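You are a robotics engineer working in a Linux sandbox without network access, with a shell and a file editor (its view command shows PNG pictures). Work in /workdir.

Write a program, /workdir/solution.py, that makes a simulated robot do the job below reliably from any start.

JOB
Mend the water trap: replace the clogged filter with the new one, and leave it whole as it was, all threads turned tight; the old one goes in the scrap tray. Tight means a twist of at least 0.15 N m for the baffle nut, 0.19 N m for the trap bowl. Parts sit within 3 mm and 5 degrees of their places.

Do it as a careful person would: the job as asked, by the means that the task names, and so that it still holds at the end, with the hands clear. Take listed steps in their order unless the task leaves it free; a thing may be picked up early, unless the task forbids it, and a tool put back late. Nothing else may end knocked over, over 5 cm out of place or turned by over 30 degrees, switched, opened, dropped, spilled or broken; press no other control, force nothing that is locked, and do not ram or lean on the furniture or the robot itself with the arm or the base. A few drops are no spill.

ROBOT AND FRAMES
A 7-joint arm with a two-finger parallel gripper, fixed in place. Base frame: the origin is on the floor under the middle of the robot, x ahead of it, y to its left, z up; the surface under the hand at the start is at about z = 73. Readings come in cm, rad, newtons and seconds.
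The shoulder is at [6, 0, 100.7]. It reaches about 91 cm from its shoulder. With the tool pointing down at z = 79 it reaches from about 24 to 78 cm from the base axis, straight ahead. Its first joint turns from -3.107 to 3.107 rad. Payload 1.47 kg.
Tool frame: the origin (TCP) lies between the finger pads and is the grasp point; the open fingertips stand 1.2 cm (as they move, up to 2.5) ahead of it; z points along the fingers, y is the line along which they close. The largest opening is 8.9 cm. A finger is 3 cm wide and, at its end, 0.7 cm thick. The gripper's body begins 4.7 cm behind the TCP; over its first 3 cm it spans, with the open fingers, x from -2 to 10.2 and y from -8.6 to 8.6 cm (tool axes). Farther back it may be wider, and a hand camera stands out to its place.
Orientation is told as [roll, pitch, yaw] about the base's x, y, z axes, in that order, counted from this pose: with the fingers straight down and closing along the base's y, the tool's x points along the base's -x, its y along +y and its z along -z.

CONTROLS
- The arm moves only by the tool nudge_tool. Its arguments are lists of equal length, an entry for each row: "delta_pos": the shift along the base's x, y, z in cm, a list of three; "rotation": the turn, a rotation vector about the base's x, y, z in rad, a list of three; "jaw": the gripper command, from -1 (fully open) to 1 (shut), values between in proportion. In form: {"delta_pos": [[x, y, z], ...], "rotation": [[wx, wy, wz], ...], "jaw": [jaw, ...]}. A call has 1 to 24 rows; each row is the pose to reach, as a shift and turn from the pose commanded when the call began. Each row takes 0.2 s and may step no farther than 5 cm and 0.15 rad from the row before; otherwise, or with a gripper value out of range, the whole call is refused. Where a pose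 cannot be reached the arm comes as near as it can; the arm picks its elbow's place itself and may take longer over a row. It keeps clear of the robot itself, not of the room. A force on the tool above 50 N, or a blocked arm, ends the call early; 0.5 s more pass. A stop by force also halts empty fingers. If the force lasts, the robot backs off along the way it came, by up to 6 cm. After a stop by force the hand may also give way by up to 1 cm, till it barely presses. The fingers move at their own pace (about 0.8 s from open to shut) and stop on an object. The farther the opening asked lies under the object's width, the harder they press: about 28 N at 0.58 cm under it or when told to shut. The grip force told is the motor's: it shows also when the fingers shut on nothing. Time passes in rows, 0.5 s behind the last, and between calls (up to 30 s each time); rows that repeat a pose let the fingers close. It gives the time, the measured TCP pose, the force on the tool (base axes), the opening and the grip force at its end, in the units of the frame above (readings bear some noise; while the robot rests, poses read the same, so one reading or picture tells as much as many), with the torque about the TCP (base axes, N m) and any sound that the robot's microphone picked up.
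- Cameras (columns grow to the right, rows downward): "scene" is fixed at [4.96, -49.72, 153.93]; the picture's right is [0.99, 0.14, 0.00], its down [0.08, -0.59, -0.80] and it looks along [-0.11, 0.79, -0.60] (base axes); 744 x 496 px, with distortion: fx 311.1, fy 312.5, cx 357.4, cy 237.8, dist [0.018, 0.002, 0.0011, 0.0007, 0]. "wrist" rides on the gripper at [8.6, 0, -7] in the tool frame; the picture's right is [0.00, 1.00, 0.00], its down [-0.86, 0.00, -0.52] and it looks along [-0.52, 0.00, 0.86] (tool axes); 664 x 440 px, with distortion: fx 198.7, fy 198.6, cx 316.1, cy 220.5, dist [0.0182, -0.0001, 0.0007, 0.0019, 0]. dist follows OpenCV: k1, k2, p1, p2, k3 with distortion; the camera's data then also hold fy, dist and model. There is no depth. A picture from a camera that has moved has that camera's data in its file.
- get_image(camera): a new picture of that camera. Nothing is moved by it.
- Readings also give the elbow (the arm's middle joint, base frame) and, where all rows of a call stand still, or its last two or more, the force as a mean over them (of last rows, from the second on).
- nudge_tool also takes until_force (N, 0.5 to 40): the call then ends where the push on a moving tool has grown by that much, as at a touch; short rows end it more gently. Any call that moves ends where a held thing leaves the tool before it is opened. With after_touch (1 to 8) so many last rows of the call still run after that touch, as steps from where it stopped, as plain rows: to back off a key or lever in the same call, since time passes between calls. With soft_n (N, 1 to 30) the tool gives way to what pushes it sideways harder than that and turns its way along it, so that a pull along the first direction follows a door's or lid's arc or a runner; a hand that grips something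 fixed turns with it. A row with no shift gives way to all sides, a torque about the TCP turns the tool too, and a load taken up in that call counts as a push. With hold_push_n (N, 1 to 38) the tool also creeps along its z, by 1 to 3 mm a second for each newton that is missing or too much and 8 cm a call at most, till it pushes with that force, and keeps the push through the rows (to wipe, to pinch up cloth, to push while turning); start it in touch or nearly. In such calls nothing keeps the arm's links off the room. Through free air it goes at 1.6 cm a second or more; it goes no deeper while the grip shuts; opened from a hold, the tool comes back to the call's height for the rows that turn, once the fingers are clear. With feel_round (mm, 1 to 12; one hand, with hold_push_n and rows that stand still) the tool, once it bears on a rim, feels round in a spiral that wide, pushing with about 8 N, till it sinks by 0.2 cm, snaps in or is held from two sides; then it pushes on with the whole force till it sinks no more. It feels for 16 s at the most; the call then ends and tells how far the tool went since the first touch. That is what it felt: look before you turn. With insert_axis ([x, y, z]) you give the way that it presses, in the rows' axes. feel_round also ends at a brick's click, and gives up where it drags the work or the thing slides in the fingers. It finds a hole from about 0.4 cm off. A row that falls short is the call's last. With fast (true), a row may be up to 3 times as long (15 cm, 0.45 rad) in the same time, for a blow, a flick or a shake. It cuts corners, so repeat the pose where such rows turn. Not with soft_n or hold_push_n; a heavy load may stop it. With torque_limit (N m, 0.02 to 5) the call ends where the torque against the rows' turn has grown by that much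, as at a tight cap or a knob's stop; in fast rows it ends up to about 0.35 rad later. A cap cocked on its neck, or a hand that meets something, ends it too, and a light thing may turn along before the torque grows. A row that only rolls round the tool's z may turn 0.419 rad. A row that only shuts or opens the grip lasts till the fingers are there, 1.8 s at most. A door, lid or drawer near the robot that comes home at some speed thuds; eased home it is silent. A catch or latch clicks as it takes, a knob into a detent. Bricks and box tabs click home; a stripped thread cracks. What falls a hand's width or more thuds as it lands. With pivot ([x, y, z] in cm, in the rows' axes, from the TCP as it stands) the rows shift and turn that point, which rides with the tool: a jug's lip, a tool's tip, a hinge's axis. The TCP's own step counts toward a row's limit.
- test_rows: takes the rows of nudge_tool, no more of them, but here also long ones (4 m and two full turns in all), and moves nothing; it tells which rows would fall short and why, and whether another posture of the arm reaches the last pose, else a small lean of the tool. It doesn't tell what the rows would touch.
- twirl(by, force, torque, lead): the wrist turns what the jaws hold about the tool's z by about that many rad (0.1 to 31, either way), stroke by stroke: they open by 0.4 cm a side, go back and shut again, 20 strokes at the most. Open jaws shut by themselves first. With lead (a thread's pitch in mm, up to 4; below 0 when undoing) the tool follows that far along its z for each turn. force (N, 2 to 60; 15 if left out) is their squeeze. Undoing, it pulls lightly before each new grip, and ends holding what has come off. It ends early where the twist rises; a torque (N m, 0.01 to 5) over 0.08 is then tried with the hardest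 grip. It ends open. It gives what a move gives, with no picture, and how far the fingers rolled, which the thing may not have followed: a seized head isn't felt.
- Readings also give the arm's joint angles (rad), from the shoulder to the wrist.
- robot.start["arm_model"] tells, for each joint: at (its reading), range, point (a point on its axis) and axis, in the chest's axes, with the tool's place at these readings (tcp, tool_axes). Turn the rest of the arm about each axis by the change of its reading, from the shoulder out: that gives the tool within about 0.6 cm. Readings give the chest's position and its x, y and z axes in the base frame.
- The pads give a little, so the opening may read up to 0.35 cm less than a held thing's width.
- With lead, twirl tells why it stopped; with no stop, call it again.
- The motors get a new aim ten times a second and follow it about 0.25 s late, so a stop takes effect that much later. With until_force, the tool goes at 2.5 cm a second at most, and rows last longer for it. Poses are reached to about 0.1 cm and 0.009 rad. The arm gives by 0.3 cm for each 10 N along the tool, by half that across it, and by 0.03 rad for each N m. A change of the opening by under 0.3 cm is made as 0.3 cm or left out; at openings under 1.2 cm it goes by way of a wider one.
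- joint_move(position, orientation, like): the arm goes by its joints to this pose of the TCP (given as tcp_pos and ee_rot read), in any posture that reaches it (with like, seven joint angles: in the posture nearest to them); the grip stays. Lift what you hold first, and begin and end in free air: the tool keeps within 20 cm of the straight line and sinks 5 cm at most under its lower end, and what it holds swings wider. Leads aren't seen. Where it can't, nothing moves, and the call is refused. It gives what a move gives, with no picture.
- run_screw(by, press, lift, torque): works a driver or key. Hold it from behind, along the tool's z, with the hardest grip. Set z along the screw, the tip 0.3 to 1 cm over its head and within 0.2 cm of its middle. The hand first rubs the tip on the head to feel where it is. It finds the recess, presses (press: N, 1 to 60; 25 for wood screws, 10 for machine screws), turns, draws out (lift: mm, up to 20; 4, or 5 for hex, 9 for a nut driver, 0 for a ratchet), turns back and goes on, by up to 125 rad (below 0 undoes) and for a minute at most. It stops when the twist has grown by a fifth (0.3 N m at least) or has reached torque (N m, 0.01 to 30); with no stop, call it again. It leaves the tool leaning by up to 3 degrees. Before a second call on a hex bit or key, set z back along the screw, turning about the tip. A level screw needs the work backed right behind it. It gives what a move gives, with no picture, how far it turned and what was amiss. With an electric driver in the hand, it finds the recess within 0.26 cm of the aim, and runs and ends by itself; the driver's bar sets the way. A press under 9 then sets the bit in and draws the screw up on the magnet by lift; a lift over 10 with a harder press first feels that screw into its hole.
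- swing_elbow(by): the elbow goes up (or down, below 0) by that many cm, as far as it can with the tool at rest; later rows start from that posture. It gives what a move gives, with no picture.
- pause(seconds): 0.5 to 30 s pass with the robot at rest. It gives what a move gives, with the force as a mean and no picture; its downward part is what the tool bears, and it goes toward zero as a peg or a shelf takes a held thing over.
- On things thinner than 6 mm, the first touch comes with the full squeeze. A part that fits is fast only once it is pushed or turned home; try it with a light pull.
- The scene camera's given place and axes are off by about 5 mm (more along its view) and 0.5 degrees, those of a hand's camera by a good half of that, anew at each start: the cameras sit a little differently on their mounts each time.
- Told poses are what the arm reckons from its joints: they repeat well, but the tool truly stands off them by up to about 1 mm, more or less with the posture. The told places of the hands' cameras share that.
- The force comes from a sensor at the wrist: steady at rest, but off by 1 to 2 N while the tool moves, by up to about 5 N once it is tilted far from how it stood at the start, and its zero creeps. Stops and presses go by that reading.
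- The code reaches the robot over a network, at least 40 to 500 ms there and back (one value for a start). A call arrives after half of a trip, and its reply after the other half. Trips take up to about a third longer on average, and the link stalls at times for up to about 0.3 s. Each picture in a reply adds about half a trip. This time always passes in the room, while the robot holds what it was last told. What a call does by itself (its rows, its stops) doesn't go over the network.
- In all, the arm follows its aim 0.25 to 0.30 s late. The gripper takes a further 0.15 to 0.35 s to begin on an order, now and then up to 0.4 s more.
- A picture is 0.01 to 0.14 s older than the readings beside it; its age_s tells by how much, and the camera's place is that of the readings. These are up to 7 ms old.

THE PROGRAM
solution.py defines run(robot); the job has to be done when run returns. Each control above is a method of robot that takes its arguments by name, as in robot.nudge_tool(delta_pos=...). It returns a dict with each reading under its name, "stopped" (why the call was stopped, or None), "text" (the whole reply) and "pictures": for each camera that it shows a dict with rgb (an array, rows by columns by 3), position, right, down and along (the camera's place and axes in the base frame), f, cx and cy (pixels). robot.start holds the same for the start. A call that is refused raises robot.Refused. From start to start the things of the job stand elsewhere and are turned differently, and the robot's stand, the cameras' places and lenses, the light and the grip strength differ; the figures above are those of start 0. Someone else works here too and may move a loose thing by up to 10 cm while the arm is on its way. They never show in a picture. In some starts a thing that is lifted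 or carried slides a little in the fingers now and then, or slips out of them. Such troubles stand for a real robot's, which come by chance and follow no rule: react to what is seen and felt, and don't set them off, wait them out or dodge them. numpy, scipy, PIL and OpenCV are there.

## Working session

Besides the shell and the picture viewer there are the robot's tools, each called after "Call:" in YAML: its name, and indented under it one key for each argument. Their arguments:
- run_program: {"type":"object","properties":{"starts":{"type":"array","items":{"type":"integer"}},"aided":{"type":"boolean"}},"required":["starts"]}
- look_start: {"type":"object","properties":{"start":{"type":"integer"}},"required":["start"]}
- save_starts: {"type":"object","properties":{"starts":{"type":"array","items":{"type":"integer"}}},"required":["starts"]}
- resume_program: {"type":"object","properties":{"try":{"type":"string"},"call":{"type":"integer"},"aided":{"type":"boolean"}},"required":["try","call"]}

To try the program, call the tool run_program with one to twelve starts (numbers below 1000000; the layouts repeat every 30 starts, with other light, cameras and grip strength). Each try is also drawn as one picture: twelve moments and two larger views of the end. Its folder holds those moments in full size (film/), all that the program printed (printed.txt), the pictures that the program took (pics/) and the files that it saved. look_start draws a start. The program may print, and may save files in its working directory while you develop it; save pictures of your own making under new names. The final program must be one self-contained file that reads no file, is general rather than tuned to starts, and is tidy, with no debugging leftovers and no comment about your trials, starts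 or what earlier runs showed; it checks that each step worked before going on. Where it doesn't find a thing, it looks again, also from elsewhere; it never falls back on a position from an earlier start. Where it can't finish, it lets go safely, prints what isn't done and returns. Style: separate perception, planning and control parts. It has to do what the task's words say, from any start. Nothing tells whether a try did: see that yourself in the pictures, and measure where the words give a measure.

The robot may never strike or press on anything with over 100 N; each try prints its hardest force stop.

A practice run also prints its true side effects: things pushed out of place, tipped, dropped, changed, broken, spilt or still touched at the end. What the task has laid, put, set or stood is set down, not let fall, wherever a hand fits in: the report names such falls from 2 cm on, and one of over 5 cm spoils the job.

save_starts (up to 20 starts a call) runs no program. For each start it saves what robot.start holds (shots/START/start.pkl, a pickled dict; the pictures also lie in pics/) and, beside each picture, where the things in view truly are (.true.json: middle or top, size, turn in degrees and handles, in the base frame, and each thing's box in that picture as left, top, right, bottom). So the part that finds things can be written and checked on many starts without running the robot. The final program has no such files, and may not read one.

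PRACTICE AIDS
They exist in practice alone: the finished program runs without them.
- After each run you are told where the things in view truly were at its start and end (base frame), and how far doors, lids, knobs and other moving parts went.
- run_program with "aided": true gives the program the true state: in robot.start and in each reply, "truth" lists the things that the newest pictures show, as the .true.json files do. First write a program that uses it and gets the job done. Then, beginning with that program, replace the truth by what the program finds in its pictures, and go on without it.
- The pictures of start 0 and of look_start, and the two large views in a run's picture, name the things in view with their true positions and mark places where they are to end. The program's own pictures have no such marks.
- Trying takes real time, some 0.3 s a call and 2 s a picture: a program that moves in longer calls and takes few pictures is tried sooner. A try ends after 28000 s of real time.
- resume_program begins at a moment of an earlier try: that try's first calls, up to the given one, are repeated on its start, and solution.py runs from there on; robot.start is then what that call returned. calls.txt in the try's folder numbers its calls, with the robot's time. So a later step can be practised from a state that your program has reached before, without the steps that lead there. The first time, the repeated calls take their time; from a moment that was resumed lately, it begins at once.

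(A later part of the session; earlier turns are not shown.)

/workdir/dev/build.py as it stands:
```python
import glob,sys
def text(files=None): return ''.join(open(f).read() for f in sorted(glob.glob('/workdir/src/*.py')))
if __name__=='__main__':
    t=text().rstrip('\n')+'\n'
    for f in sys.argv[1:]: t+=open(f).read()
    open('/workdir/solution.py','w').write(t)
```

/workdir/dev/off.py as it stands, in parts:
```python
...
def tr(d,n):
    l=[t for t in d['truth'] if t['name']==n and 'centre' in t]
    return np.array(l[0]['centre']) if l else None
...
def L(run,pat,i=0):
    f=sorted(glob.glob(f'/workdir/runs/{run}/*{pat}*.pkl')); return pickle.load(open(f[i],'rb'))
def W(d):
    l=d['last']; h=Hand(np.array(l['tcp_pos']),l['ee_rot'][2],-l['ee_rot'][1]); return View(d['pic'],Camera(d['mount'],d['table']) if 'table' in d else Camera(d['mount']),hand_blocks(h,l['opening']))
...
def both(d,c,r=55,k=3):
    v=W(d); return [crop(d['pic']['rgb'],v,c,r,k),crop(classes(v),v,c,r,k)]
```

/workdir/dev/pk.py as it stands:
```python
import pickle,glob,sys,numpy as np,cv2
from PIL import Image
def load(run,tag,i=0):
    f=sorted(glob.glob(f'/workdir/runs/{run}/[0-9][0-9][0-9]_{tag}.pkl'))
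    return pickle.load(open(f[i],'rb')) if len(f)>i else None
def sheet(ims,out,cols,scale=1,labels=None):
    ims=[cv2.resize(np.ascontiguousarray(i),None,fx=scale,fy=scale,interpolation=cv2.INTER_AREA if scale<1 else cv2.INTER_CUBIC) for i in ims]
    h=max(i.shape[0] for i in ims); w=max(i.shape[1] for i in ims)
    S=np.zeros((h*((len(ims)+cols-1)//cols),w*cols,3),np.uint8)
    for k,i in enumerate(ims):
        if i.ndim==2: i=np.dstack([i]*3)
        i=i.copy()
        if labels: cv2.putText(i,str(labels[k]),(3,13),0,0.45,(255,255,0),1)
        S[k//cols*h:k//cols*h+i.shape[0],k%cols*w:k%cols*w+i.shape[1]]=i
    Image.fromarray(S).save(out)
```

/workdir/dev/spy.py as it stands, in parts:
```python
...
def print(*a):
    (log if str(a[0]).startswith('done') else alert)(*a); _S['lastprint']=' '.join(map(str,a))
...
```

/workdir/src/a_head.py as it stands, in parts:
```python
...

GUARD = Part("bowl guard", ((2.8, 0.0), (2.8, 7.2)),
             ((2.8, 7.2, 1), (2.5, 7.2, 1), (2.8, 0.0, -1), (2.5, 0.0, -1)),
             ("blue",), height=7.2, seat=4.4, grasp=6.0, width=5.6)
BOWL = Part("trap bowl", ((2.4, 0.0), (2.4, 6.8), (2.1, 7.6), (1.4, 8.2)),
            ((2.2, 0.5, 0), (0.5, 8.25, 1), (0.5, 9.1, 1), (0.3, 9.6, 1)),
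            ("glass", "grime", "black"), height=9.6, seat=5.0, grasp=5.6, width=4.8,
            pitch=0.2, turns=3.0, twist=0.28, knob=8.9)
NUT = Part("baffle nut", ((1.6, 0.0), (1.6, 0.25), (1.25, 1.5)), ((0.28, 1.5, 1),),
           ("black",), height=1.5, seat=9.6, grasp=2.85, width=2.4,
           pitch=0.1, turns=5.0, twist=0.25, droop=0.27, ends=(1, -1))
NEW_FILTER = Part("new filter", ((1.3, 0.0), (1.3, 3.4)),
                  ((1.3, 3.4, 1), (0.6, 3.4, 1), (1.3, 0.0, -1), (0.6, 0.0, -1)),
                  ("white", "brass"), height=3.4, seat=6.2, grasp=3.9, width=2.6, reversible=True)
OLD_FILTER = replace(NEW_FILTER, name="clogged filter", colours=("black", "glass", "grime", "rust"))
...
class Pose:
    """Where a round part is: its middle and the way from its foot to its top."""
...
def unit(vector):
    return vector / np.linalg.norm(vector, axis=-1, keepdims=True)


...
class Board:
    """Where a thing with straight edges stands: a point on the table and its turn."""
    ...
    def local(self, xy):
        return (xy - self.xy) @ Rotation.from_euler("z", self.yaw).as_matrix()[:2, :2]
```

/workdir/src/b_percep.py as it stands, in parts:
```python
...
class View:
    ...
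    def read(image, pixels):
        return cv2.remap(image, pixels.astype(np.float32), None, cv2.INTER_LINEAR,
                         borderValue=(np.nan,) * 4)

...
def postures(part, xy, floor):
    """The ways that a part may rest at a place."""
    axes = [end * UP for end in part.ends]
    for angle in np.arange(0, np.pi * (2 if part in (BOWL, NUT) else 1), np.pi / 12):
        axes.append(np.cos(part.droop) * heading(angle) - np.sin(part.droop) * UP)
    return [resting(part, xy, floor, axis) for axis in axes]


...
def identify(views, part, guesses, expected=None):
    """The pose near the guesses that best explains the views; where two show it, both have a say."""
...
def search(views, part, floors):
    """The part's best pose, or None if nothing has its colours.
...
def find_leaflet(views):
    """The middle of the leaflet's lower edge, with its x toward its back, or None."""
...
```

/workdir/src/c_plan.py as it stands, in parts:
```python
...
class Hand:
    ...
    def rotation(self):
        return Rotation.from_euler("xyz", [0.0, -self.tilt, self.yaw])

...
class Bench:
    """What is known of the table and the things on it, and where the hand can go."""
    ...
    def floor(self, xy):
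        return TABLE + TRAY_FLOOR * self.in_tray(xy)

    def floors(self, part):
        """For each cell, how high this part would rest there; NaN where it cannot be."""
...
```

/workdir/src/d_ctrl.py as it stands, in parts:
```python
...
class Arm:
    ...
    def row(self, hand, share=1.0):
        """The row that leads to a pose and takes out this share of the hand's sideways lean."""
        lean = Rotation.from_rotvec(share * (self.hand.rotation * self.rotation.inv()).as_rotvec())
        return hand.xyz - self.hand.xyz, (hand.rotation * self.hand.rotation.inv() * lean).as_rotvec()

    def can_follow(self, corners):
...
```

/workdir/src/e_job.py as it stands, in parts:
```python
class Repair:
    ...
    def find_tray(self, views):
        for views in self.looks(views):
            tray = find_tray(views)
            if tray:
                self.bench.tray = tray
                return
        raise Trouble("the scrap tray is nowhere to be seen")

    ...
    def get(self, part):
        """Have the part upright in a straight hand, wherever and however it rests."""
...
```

```bash
cd /workdir; ls runs/020_start60 | sed -n 24,44p; cat > dev/v6.py <<'EOF'
exec(open('/workdir/dev/off.py').read())
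ims=[]
for run,pat,i in (('020_start60','recover.newfilter',0),('020_start60','recover.newfilter-find',-1),('020_start82','recover.newfilter-find',0),('020_start89','001_survey',0),('020_start89','002_survey',0),('020_start89','recover.newfilter-find',0)):
    ims.append(L(run,pat,i)['pic']['rgb'])
sheet(ims,'dev/v.png',2)
EOF
python3 dev/v6.py
```

```text
024_recover.newfilter-sight_on_trap.newfilter.pkl
025_recover.newfilter.pkl
026_recover.newfilter-find.newfilter.pkl
027_recover.newfilter-find.newfilter.pkl
028_recover.newfilter-find.newfilter.pkl
029_recover.newfilter-find.newfilter.pkl
030_recover.newfilter-find.newfilter.pkl
031_recover.newfilter-find.newfilter.pkl
032_recover.newfilter-find.newfilter.pkl
033_recover.newfilter-find.newfilter.pkl
034_recover.newfilter-find.newfilter.pkl
035_recover.newfilter-find.newfilter.pkl
036_recover.newfilter-find.newfilter.pkl
037_recover.newfilter-find.newfilter.pkl
038_recover.newfilter-sight_on_trap.newfilter.pkl
039_recover.newfilter.pkl
040_recover.newfilter-find.newfilter.pkl
041_recover.newfilter-find.newfilter.pkl
042_recover.newfilter-sight_on_trap.newfilter.pkl
043_recover.newfilter.pkl
044_recover.newfilter-find.newfilter.pkl
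```

View /workdir/dev/v.png

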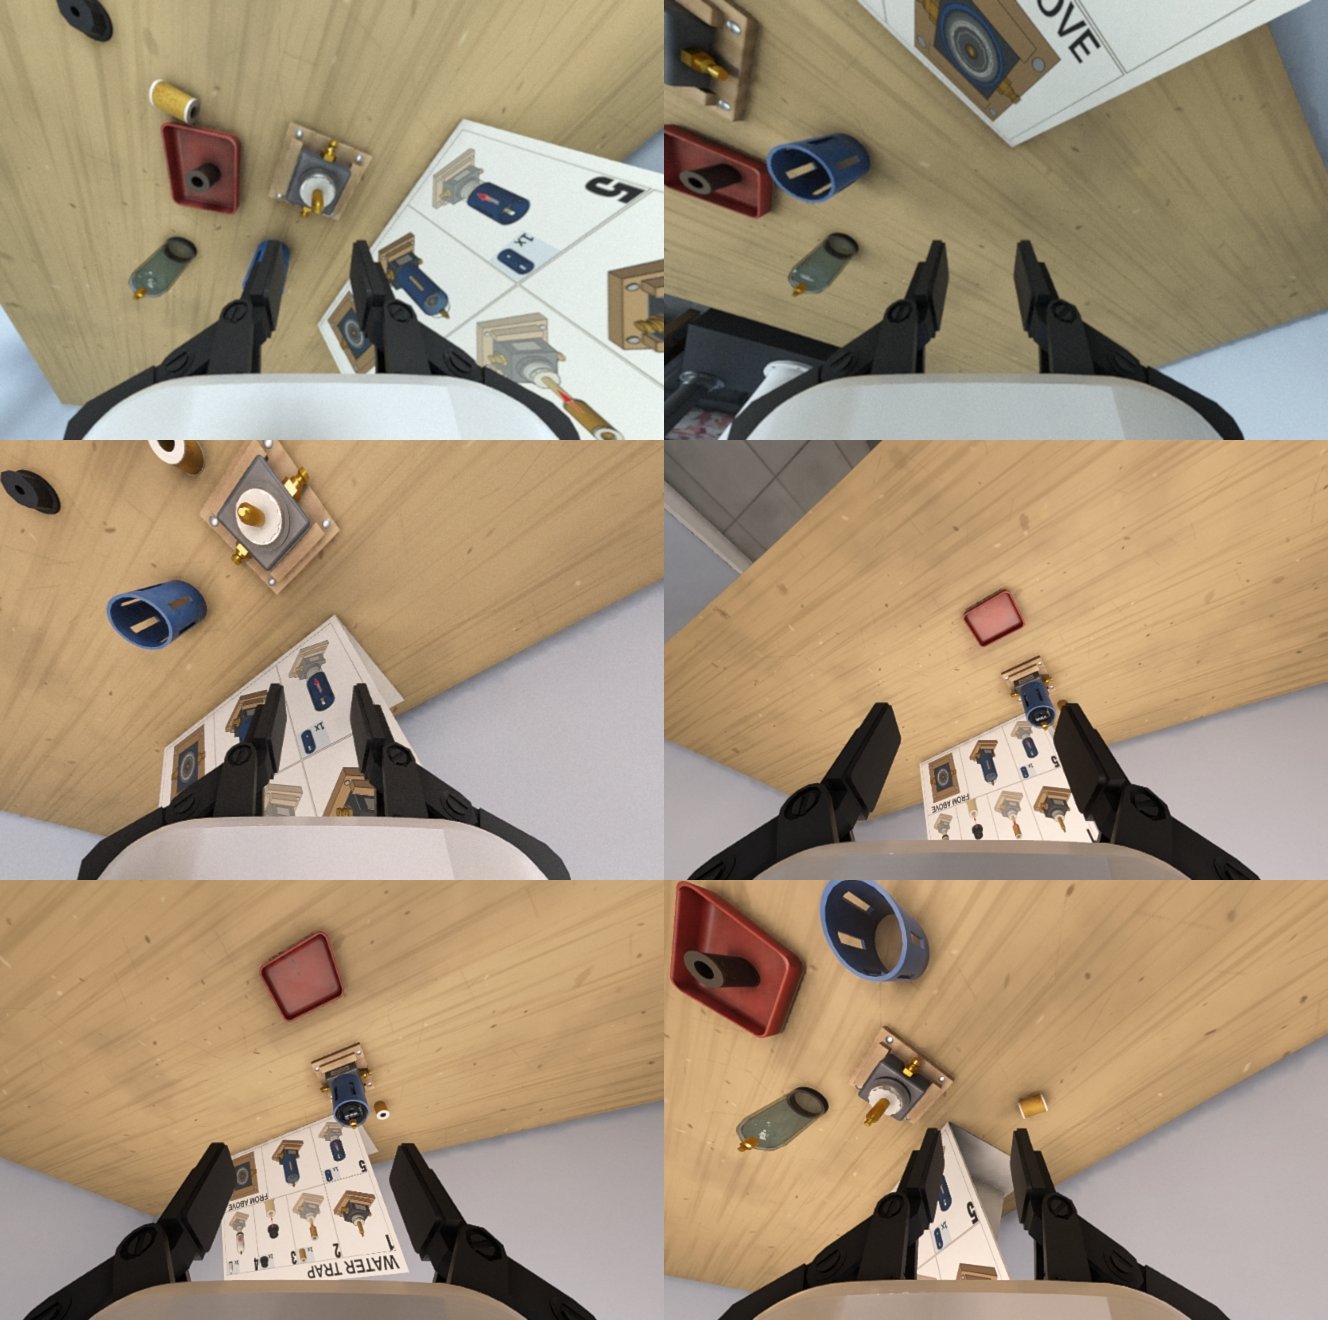

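```bash
cd /workdir; cat > dev/t7.py <<'EOF'
exec(open('/workdir/dev/off.py').read())
def tl(run):
    for f in sorted(glob.glob(run+'/*.pkl')):
        for t in pickle.load(open(f,'rb'))['truth']:
            if 'leaflet' in t['name'] and 'centre' in t: return t
for run in sorted(glob.glob('runs/02*')+glob.glob('runs/018*')):
    F=sorted(glob.glob(run+'/*.pkl'))[:6]; D=[pickle.load(open(f,'rb')) for f in F]; t=tl(run)
    if t is None: print(run,'none'); continue
    yaw=np.radians(t['yaw']+90); true=Board(np.array(t['centre'][:2]),yaw)
    s=f"{run[-6:]} {t['size']} {t['centre']} {t['yaw']}"
    for d in D: d['mount']=D[5]['mount']
    for sel in ((0,1),(0,1,2,3,4),(2,3,4)):
        b=find_leaflet([W(D[i]) for i in sel]); s+=' | '+('None' if b is None else f"{true.local(b.xy)} {np.degrees(b.yaw-yaw):.0f} {b.score:.2f}")
    print(s)
EOF
python3 dev/t7.py
```

```text
tart30 [42.0, 19.3, 26.5] [90.9, 15.8, 86.3] -91.0 | [-10.39  -0.48] 1 1.50 | [-9.9   0.03] -1 1.58 | [-9.9   0.03] -1 1.64
tart33 [42.0, 19.3, 26.5] [80.0, -10.0, 86.3] -98.0 | [-9.62  0.16] -1 1.83 | [-9.9  -1.39] -1 1.77 | [-9.9  -1.39] -1 1.76
tart36 [42.0, 19.3, 26.5] [87.1, -21.3, 86.3] -97.0 | [-10.    -1.43] 0 1.77 | [-10.06  -0.93] 0 1.69 | [-10.12  -0.44] 0 1.64
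tart37 [42.0, 19.3, 26.5] [80.6, -11.2, 86.3] -83.0 | [-9.75 -0.62] -0 1.86 | [-9.81 -1.11] -0 1.67 | [-9.87 -1.61] -0 1.57
tart42 [42.0, 19.3, 26.5] [90.6, 5.7, 86.3] -93.0 | [-9.6 -0.2] 1 1.51 | [-9.6 -0.2] -2 1.58 | [-9.58 -0.7 ] -2 1.64
tart43 [42.0, 19.3, 26.5] [82.2, -23.1, 86.3] -108.0 | [-9.55 -0.37] -0 1.84 | [-9.72 -1.48] -0 1.76 | [-9.72 -1.48] -0 1.77
tart49 [42.0, 19.3, 26.5] [89.7, -19.7, 86.3] -93.0 | [-9.64 -1.31] 1 1.68 | [-9.62 -1.81] 1 1.70 | [-9.59 -2.31] 1 1.65
tart59 [42.0, 19.3, 26.5] [89.4, -26.4, 86.3] -84.0 | [-9.41  0.39] -1 1.57 | [-9.57 -1.11] 1 1.54 | [-9.67  7.45] -1 1.23
tart60 [42.0, 19.3, 26.5] [90.9, 15.8, 86.3] -91.0 | [-9.39 -0.46] 1 1.52 | [-9.4   0.04] -1 1.56 | [-9.89 -0.47] -1 1.61
tart63 [42.0, 19.3, 26.5] [80.0, -10.0, 86.3] -98.0 | [-8.98 -0.76] -1 1.82 | [-9.05 -0.26] -1 1.69 | [-9.34 -1.82] -1 1.65
tart66 [42.0, 19.3, 26.5] [87.1, -21.3, 86.3] -97.0 | [-9.01 -1.31] 0 1.81 | [-9.44 -1.86] 0 1.61 | [-9.7  -3.91] 0 1.61
tart67 [42.0, 19.3, 26.5] [80.6, -11.2, 86.3] -83.0 | [-9.69 -0.12] -0 1.76 | [-9.81 -1.11] -0 1.60 | [-10.     1.43] -0 1.52
tart72 [42.0, 19.3, 26.5] [90.6, 5.7, 86.3] -93.0 | [-9.08 -0.68] -2 1.50 | [-9.1  -0.18] -2 1.56 | [-9.58 -0.7 ] -2 1.61
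tart73 [42.0, 19.3, 26.5] [82.2, -23.0, 86.3] -108.0 | [-9.21 -1.42] -0 1.72 | [-9.38 -2.52] -0 1.63 | [-9.38 -2.52] -0 1.64
tart79 [42.0, 19.3, 26.5] [89.7, -19.7, 86.3] -93.0 | [-9.09 -2.28] 1 1.66 | [-9.12 -1.78] 1 1.65 | [-9.51 -3.8 ] 1 1.67
tart82 [42.0, 19.3, 26.5] [84.7, -7.6, 86.3] -92.0 | [-9.16 -1.22] -0 1.76 | [-9.18 -0.72] -0 1.63 | [-9.66 -1.24] -0 1.62
tart85 [42.0, 19.3, 26.5] [85.8, 8.5, 86.3] -93.0 | [-9.31  0.01] 1 1.56 | [-9.31  0.01] -2 1.56 | [-9.73 -1.51] 1 1.60
tart89 [42.0, 19.3, 26.5] [89.4, -26.4, 86.3] -84.0 | [-8.83 -3.7 ] -1 1.59 | [-9.12 -1.66] 1 1.54 | [-9.28  6.41] -1 1.32
```

```bash
cd /workdir; sed -n '/449.0    = find/,/DROP/p' runs/020_start67/log.txt | cut -c1-220; cat dev/t5.py
```

```text
 449.0    = find None [82.24 17.26 74.7 ] [0. 0. 1.] 1.05 err [0.04 0.06 0.  ]
 449.0 > refit.newfilter call 262
 449.0 >> get.newfilter call 262
 449.0 >>> pick_up.newfilter call 262
 450.6      263 nudge 2  [70.1, 14.26, 91.37] [0.0, -2.182] F [0.34, 1.44, -0.17] M 0.01 o 4.16 q7 -0.724  
 452.0      265 nudge 2  [70.09, 14.25, 92.4] [0.0, -2.182] F [0.1, 1.2, -0.3] M 0.0 o 4.16 q7 -0.724  
 455.7      266 nudge 15  [81.68, 17.59, 92.35] [0.501, 2.583] F [0.2, 1.4, -0.4] M -0.09 o 4.16 q7 0.913  
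 457.1      267 nudge 4  [81.72, 17.64, 83.54] [0.501, 2.576] F [0.4, 1.2, -0.6] M -0.09 o 4.16 q7 0.976  
 457.1 >>>> sight.newfilter call 267
 457.1    = sight True [82.2  17.33 74.7 ] [0. 0. 1.] 0.94 err [0.   0.13 0.  ]
 458.9      269 nudge 2  [81.7, 17.61, 80.56] [0.501, 2.576] F [0.3, 1.3, -0.5] M -0.09 o 4.16 q7 0.993  
 458.9 >>>> sight.newfilter call 269
 458.9    = sight True [82.17 17.33 74.7 ] [0. 0. 1.] 0.67 err [-0.03  0.13  0.  ]
 461.6      271 nudge 8 {'until_force': 6} [81.66, 17.7, 76.84] [0.503, 2.583] F [0.4, 1.5, 0.3] M -0.11 o 4.16 q7 1.009  
 462.7      272 nudge 2  [81.62, 17.62, 76.61] [0.492, 2.574] F [0.3, 1.1, -0.2] M -0.07 o 4.16 q7 1.011  
 463.8      273 nudge 2  [81.63, 17.68, 76.85] [0.503, 2.583] F [0.3, 1.1, -0.3] M -0.07 o 4.16 q7 1.009  
 464.8      274 nudge 2  [81.64, 17.67, 76.69] [0.501, 2.574] F [0.2, 1.3, -0.3] M -0.08 o 4.16 q7 1.018  
 466.5      275 nudge 2  [81.64, 17.66, 76.71] [0.501, 2.574] F [0.13, 1.13, -0.25] M -0.08 o 2.48 q7 1.018  
 466.5 >>> put_aside call 275
 466.5   in hand new filter [ 0.26  0.03 -2.15] 0
 470.0      277 nudge 8  [81.63, 17.59, 96.71] [0.499, 2.574] F [0.4, 1.5, -1.0] M -0.11 o 2.48 q7 0.894  
 474.4      278 nudge 19  [50.92, -3.54, 96.67] [0.501, -1.639] F [0.1, 1.2, -0.4] M 0.01 o 3.8 q7 -2.028  ['heard: thud']
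 474.4 ## slide new filter [  3.64  22.43 -21.04] tilt 90 tcp [50.92, -3.54, 96.67]
 474.4 ## DROP new filter at [50.92, -3.54, 96.67] None
exec(open('/workdir/dev/off.py').read())
import time
b=Bench(np.array([6,0,100.7])); b.trap=np.array([69.,20.]); b.tray=Board(np.array([51.,20.]),1.6); b.leaflet=Board(np.array([81.,6.]),-0.04); b.bare=np.full(GRID.shape[:2],20.)
for part,xy,ax in ((NEW_FILTER,(76.5,23.5),UP),(NEW_FILTER,(60,5),heading(1.0)),(GUARD,(60,5),-UP),(GUARD,(60,5),heading(0.1)),(BOWL,(58,35),heading(3.0)),(NUT,(58,35),heading(2.0)*.96-.27*UP)):
    b.poses={part:resting(part,xy,TABLE,ax)}; t=time.time(); g=b.grasps(part); h,hold=g[0]; b.poses={}
    s=b.free_spot(); pl=b.placings(hold,s)
    print(part.name,len(g),h,round(hold.tilt,2),hold.least_lean,'|',s,len(pl),pl[0],round(time.time()-t,1))
```

```bash
cd /workdir; python3 - <<'EOF'
p='src/d_ctrl.py'; s=open(p).read()
s=s.replace("""        return hand.xyz - self.hand.xyz, (hand.rotation * self.hand.rotation.inv() * lean).as_rotvec()
""","""        turn = (hand.rotation * self.hand.rotation.inv() * lean).as_rotvec()
        if turn[2] * (hand.yaw - self.hand.yaw) < -1:   # more than half a turn
            turn -= 2 * np.pi * unit(turn)
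        return hand.xyz - self.hand.xyz, turn
""")
open(p,'w').write(s)
EOF
cat > dev/t8.py <<'EOF'
# single-view search test on the pictures taken while looking for a part
exec(open('/workdir/dev/off.py').read())
from multiprocessing import Pool
PARTS={p.name.replace(' ',''):p for p in (GUARD,BOWL,NUT,NEW_FILTER,OLD_FILTER)}
def one(run):
    out=[]; T={}; F=sorted(glob.glob(run+'/*.pkl')); D=[pickle.load(open(f,'rb')) for f in F]
    b=Bench(np.array([6,0,100.7])); b.trap=tr(D[3],'bowl guard')[:2]
    for d in D[:5]: d['mount']=D[5]['mount']
    b.leaflet=find_leaflet([W(d) for d in D[:2]]); b.tray=find_tray([W(d) for d in D[:2]])
    for f,d in zip(F,D):
        for t in d['truth']:
            if 'centre' in t: T[t['name']]=t
        tag=f.split('/')[-1][4:-4]
        if not(tag.startswith('recover') and 'on_trap' not in tag or 'find.' in tag or 'survey' in tag): continue
        part=PARTS.get(tag.split('.')[-1],NEW_FILTER)
        if len(sys.argv)>2 and sys.argv[2] not in part.name: continue
        b.poses={p:Pose(np.array(T[p.name]['centre'])) for p in PARTS.values() if p is not part and p.name in T}
        v=W(d); fl=b.floors(part); c=tr(d,part.name)
        p=search([v],part,fl); true=np.array(T[part.name]['centre'])
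        ok=p is not None and np.linalg.norm((p.centre-true)[:2])<2
        ts=identify([v],part,postures(part,true[:2],b.floor(true[:2]))).score if not ok else p.score
        out.append((run[-11:],f.split('/')[-1][:3],part.name,T[part.name]['tilt'],c is not None,ok,p.score if p else 0,ts,p.centre if p else None,np.linalg.norm(true-v.origin)))
    return out
if __name__=='__main__':
    R=sum(Pool(2).map(one,sorted(glob.glob('runs/'+sys.argv[1]+'*'))),[])
    for n in sorted({r[2] for r in R}):
        for lo,hi in((0,20),(60,120),(150,181)):
            Q=[r for r in R if r[2]==n and lo<=r[3]<hi]
            if Q: print(n,lo,'n',len(Q),'hit',sum(r[5] for r in Q),'true scores',np.percentile([r[6] for r in Q if r[5]] or [0],[0,10,50,90]),'false',np.percentile([r[6] for r in Q if not r[5]] or [0],[50,90,100]))
    for r in R:
        if not r[5] and (r[7]>0.3 or r[6]>0.3): print(*r[:5],'found %.2f true %.2f'%r[6:8],r[8],'dist %.0f'%r[9])
EOF
time python3 dev/t8.py 020
```

```text
baffle nut 0 n 2 hit 2 true scores [1.05 1.06 1.1  1.14] false [0. 0. 0.]
bowl guard 0 n 3 hit 0 true scores [0. 0. 0. 0.] false [1.01 1.11 1.13]
bowl guard 60 n 22 hit 20 true scores [0.98 1.02 1.14 1.32] false [0.06 0.11 0.12]
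bowl guard 150 n 6 hit 6 true scores [0.95 0.99 1.05 1.12] false [0. 0. 0.]
new filter 0 n 127 hit 80 true scores [0.53 0.91 1.02 1.12] false [0.5  0.63 0.96]
new filter 60 n 104 hit 32 true scores [0.43 0.5  0.64 0.72] false [0.48 0.65 0.78]
020_start60 001 new filter 0 True found 0.48 true 0.97 [82.36 20.77 74.3 ] dist 44
020_start60 025 new filter 90 True found 0.78 true 0.00 [83.42 36.2  74.3 ] dist 29
020_start60 027 new filter 90 True found 0.49 true 0.47 [82.5  35.33 74.3 ] dist 33
020_start60 028 new filter 90 True found 0.41 true 0.00 [82.26 21.89 74.3 ] dist 29
020_start60 031 new filter 90 True found 0.43 true 0.00 [83.18 25.92 74.3 ] dist 27
020_start60 032 new filter 90 True found 0.46 true 0.41 [ 87.8 -14.6  74.3] dist 34
020_start60 033 new filter 90 True found 0.65 true 0.00 [82.32 22.3  74.3 ] dist 27
020_start60 034 new filter 90 True found 0.47 true 0.42 [ 87.78 -14.56  74.3 ] dist 34
020_start60 035 new filter 90 True found 0.52 true 0.41 [82.67 -4.73 74.3 ] dist 39
020_start60 036 new filter 90 True found 0.52 true 0.00 [82.01 -3.21 74.3 ] dist 39
020_start60 037 new filter 90 True found 0.49 true 0.00 [82.15 -3.31 74.3 ] dist 46
020_start60 039 new filter 90 True found 0.52 true 0.00 [82.07 -3.15 74.3 ] dist 42
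020_start60 040 new filter 90 True found 0.47 true 0.00 [82.34 -3.33 74.3 ] dist 38
020_start60 041 new filter 90 True found 0.39 true 0.00 [82.44 -3.53 74.3 ] dist 45
020_start60 043 new filter 90 True found 0.53 true 0.00 [82.06 -3.17 74.3 ] dist 41
020_start60 044 new filter 90 True found 0.51 true 0.00 [82.06 -3.27 74.3 ] dist 38
020_start60 045 new filter 90 True found 0.40 true 0.00 [82.42 -3.51 74.3 ] dist 45
020_start60 047 new filter 90 True found 0.62 true 0.00 [93.65 -5.78 74.3 ] dist 41
020_start60 048 new filter 90 True found 0.52 true 0.00 [82.06 -3.23 74.3 ] dist 39
020_start60 049 new filter 90 True found 0.50 true 0.00 [82.18 -3.28 74.3 ] dist 47
020_start60 050 new filter 90 True found 0.51 true 0.00 [81.99 -3.18 74.3 ] dist 39
020_start60 051 new filter 90 True found 0.48 true 0.00 [82.32 11.03 74.3 ] dist 47
020_start60 053 new filter 90 True found 0.64 true 0.00 [82.26 22.24 74.3 ] dist 27
020_start60 054 new filter 90 True found 0.46 true 0.42 [ 87.73 -14.42  74.3 ] dist 34
020_start60 055 new filter 90 True found 0.65 true 0.00 [82.35 22.33 74.3 ] dist 27
020_start60 056 new filter 90 True found 0.44 true 0.41 [82.37 -5.72 74.3 ] dist 34
020_start60 057 new filter 90 True found 0.52 true 0.42 [82.74 -4.83 74.3 ] dist 39
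020_start60 058 new filter 90 True found 0.51 true 0.00 [82.06 -3.23 74.3 ] dist 39
020_start60 059 new filter 90 True found 0.49 true 0.00 [82.12 -3.31 74.3 ] dist 47
020_start63 001 new filter 0 True found 0.45 true 0.42 [73.7   3.72 74.3 ] dist 51
020_start63 002 new filter 0 True found 0.50 true 0.40 [74.57 10.45 74.3 ] dist 42
020_start63 003 new filter 0 True found 0.54 true 0.56 [76.78 18.62 74.3 ] dist 30
020_start66 025 new filter 90 True found 0.60 true 0.00 [76.33  3.75 74.3 ] dist 55
020_start66 028 new filter 90 True found 0.49 true 0.48 [80.9  -1.29 74.3 ] dist 31
020_start66 029 new filter 90 True found 0.37 true 0.00 [58.65 29.39 74.3 ] dist 26
020_start66 030 new filter 90 True found 0.61 true 0.00 [ 21.33 -27.37  74.3 ] dist 55
020_start66 033 new filter 90 True found 0.39 true 0.00 [ 79.29 -14.75  74.3 ] dist 46
020_start66 034 new filter 90 True found 0.64 true 0.00 [ 80.19 -12.95  74.3 ] dist 49
020_start66 035 new filter 90 True found 0.39 true 0.00 [80.88 -1.42 74.3 ] dist 37
020_start66 040 new filter 90 True found 0.62 true 0.48 [ 77.52 -27.98  74.3 ] dist 29
020_start67 001 new filter 0 True found 0.60 true 0.43 [71.35 -6.44 74.3 ] dist 58
020_start67 023 new filter 0 True found 0.34 true 0.00 [69.69  6.03 74.3 ] dist 48
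020_start67 025 new filter 0 True found 0.38 true 0.00 [85.89  9.1  74.3 ] dist 25
020_start67 026 new filter 0 True found 0.53 true 0.00 [ 85.71 -32.18  74.3 ] dist 36
020_start67 027 new filter 0 True found 0.36 true 0.00 [31.02 20.3  74.3 ] dist 36
020_start67 034 new filter 90 True found 0.40 true 0.29 [72.78 -8.45 74.3 ] dist 41
020_start67 035 new filter 90 True found 0.34 true 0.19 [ 86.15 -32.84  74.3 ] dist 25
020_start67 036 new filter 90 True found 0.40 true 0.27 [70.37  8.25 74.3 ] dist 25
020_start67 037 new filter 90 True found 0.32 true 0.23 [69.77  6.89 74.3 ] dist 28
020_start67 038 new filter 90 True found 0.36 true 0.28 [85.91  9.02 74.3 ] dist 26
020_start67 039 new filter 90 True found 0.51 true 0.00 [74.78 19.42 74.3 ] dist 51
020_start67 040 new filter 90 True found 0.36 true 0.29 [70.5  24.13 74.3 ] dist 33
020_start67 041 new filter 90 True found 0.30 true 0.00 [86.06  8.95 74.3 ] dist 34
020_start67 042 new filter 90 True found 0.33 true 0.00 [ 75.   -32.69  74.3 ] dist 31
020_start67 043 new filter 90 True found 0.28 true 0.49 [85.9   8.92 74.3 ] dist 31
020_start67 044 new filter 90 True found 0.39 true 0.43 [ 21.18 -10.58  74.3 ] dist 41
020_start67 045 new filter 90 True found 0.43 true 0.00 [ 73.49 -18.57  74.3 ] dist 52
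020_start67 047 new filter 90 True found 0.31 true 0.22 [69.81  6.93 74.3 ] dist 28
020_start67 048 new filter 90 True found 0.35 true 0.28 [85.9   9.03 74.3 ] dist 27
020_start67 050 new filter 90 True found 0.33 true 0.25 [ 73.86 -27.28  74.3 ] dist 31
020_start67 051 new filter 90 True found 0.53 true 0.00 [ 87.87 -34.88  74.3 ] dist 32
020_start67 052 new filter 90 True found 0.39 true 0.29 [ 88.76 -31.83  74.3 ] dist 35
020_start67 053 new filter 90 True found 0.31 true 0.22 [69.77  6.87 74.3 ] dist 28
020_start67 054 new filter 90 True found 0.35 true 0.29 [85.94  9.02 74.3 ] dist 26
020_start67 056 new filter 90 True found 0.49 true 0.24 [83.06  8.62 74.3 ] dist 31
020_start67 057 new filter 90 True found 0.61 true 0.22 [71.68 -9.88 74.3 ] dist 28
020_start67 058 new filter 90 True found 0.35 true 0.30 [85.94  9.   74.3 ] dist 26
020_start72 001 new filter 0 True found 0.55 true 0.43 [83.33 25.11 74.3 ] dist 54
020_start72 002 new filter 0 True found 0.46 true 0.11 [83.18 25.16 74.3 ] dist 45
020_start72 023 new filter 0 True found 0.71 true 0.67 [74.6  20.24 74.3 ] dist 44
020_start72 029 new filter 90 True found 0.49 true 0.00 [78.03 21.08 74.3 ] dist 54
020_start72 032 new filter 90 True found 0.62 true 0.54 [83.44 25.44 74.3 ] dist 28
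020_start72 034 new filter 90 True found 0.78 true 0.00 [73.62 20.18 74.3 ] dist 48
020_start72 038 new filter 90 True found 0.48 true 0.00 [83.26 11.41 74.3 ] dist 43
020_start73 001 new filter 0 True found 0.89 true 0.01 [ 68.47 -40.    74.3 ] dist 57
020_start73 002 new filter 0 True found 0.56 true 0.29 [80.13 -1.82 74.3 ] dist 47
020_start73 003 new filter 0 True found 0.51 true 0.40 [ 71.34 -28.16  74.3 ] dist 32
020_start73 006 new filter 0 True found 0.39 true 0.00 [ 68.05 -40.27  74.3 ] dist 31
020_start73 007 new filter 0 True found 0.56 true 0.00 [ 67.14 -48.24  74.3 ] dist 32
020_start73 009 new filter 0 True found 0.49 true 0.00 [ 21.01 -39.4   74.3 ] dist 47
020_start73 010 new filter 0 True found 0.55 true 0.01 [ 68.1  -38.08  74.3 ] dist 52
020_start73 011 new filter 0 True found 0.35 true 0.00 [ 22.18 -49.4   74.3 ] dist 43
020_start73 012 new filter 0 True found 0.47 true 0.00 [ 20.93 -38.59  74.3 ] dist 46
020_start73 013 new filter 0 True found 0.44 true 0.00 [ 67.86 -39.96  74.3 ] dist 31
020_start73 014 new filter 0 True found 0.47 true 0.00 [ 66.96 -49.59  74.3 ] dist 32
020_start73 035 new filter 0 True found 0.34 true 0.00 [ 67.96 -37.49  74.3 ] dist 51
020_start73 036 new filter 0 True found 0.52 true 0.00 [ 76.06 -44.73  74.3 ] dist 43
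020_start73 037 new filter 0 True found 0.57 true 0.00 [55.47  4.07 74.7 ] dist 46
020_start73 038 new filter 0 True found 0.43 true 0.00 [ 76.18 -44.81  74.3 ] dist 43
020_start73 039 new filter 0 True found 0.62 true 0.00 [55.37  3.89 74.7 ] dist 46
020_start73 040 new filter 0 True found 0.70 true 0.00 [ 72.07 -26.34  74.3 ] dist 51
020_start73 041 new filter 0 True found 0.37 true 0.00 [ 70.52 -43.84  74.3 ] dist 34
020_start73 042 new filter 0 True found 0.40 true 0.00 [ 68.23 -39.64  74.3 ] dist 36
020_start79 001 new filter 0 True found 0.36 true 0.01 [84.09  3.12 74.3 ] dist 57
020_start79 002 new filter 0 True found 0.38 true 0.40 [ 81.15 -39.9   74.3 ] dist 48
020_start79 006 new filter 0 True found 0.41 true 0.00 [ 80.82 -38.93  74.3 ] dist 42
020_start79 007 new filter 0 True found 0.54 true 0.00 [ 80.97 -25.12  74.3 ] dist 44
020_start79 029 new filter 0 True found 0.96 true 0.00 [74.67  1.9  74.3 ] dist 49
020_start79 032 new filter 0 True found 0.49 true 0.00 [ 80.89 -40.12  74.3 ] dist 31
020_start79 033 new filter 0 True found 0.55 true 0.00 [82.7  -1.83 74.3 ] dist 33
020_start79 034 new filter 0 True found 0.40 true 0.00 [82.8   0.12 74.3 ] dist 52
020_start82 005 new filter 0 True found 0.63 true 0.58 [58.91 12.18 74.3 ] dist 28
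020_start82 025 new filter 0 True found 0.51 true 1.23 [76.7  12.01 74.3 ] dist 28
020_start82 029 new filter 0 True found 0.50 true 0.00 [76.83 12.04 74.3 ] dist 29
020_start82 033 new filter 0 True found 0.50 true 0.00 [76.84 12.08 74.3 ] dist 29
020_start82 037 new filter 0 True found 0.51 true 0.00 [76.87 12.08 74.3 ] dist 29
020_start85 003 new filter 0 True found 0.43 true 0.22 [76.09 18.21 74.3 ] dist 30
020_start85 025 new filter 90 True found 0.51 true 0.51 [77.5 14.6 74.3] dist 32
020_start85 027 new filter 90 True found 0.66 true 0.56 [ 78.95 -22.58  74.3 ] dist 26
020_start85 028 new filter 90 True found 0.63 true 0.55 [ 77.08 -10.75  74.3 ] dist 25
020_start85 050 bowl guard 0 False found 0.55 true 0.00 [ 60.12 -19.67  75.8 ] dist 28
020_start85 051 bowl guard 0 False found 1.13 true 0.00 [ 61.19 -20.83  76.6 ] dist 29
020_start85 052 bowl guard 0 False found 1.01 true 0.00 [ 61.24 -20.9   76.6 ] dist 36
020_start89 001 new filter 0 True found 0.58 true 0.00 [85.64 -6.27 74.3 ] dist 56
020_start89 026 new filter 90 True found 0.67 true 0.66 [79.06 -8.48 74.3 ] dist 29
020_start89 027 new filter 90 True found 0.69 true 0.69 [ 63.77 -12.95  74.3 ] dist 25
020_start89 037 new filter 90 True found 0.69 true 0.59 [ 81.36 -10.34  74.3 ] dist 33
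real	2m26.985s
user	4m15.511s
sys	0m1.381s
```

```bash
cd /workdir; cat > dev/v6.py <<'EOF'
exec(open('/workdir/dev/off.py').read())
ims=[]
for s,i in ((60,25),(60,27),(63,2),(63,3),(66,28),(66,40),(67,1),(67,36),(67,43),(72,32),(72,2),(73,2),(79,2),(82,25),(85,25),(85,28),(89,26),(89,37)):
    d=L(f'020_start{s}','%03d_'%i); c=tr(d,'new filter'); a=both(d,c,36,3)
    cv2.putText(a[0],f'{s} {i}',(3,13),0,0.5,(0,0,0),1); ims+=a
sheet(ims,'dev/v.png',6)
EOF
python3 dev/v6.py
```

```text
(no output)
```

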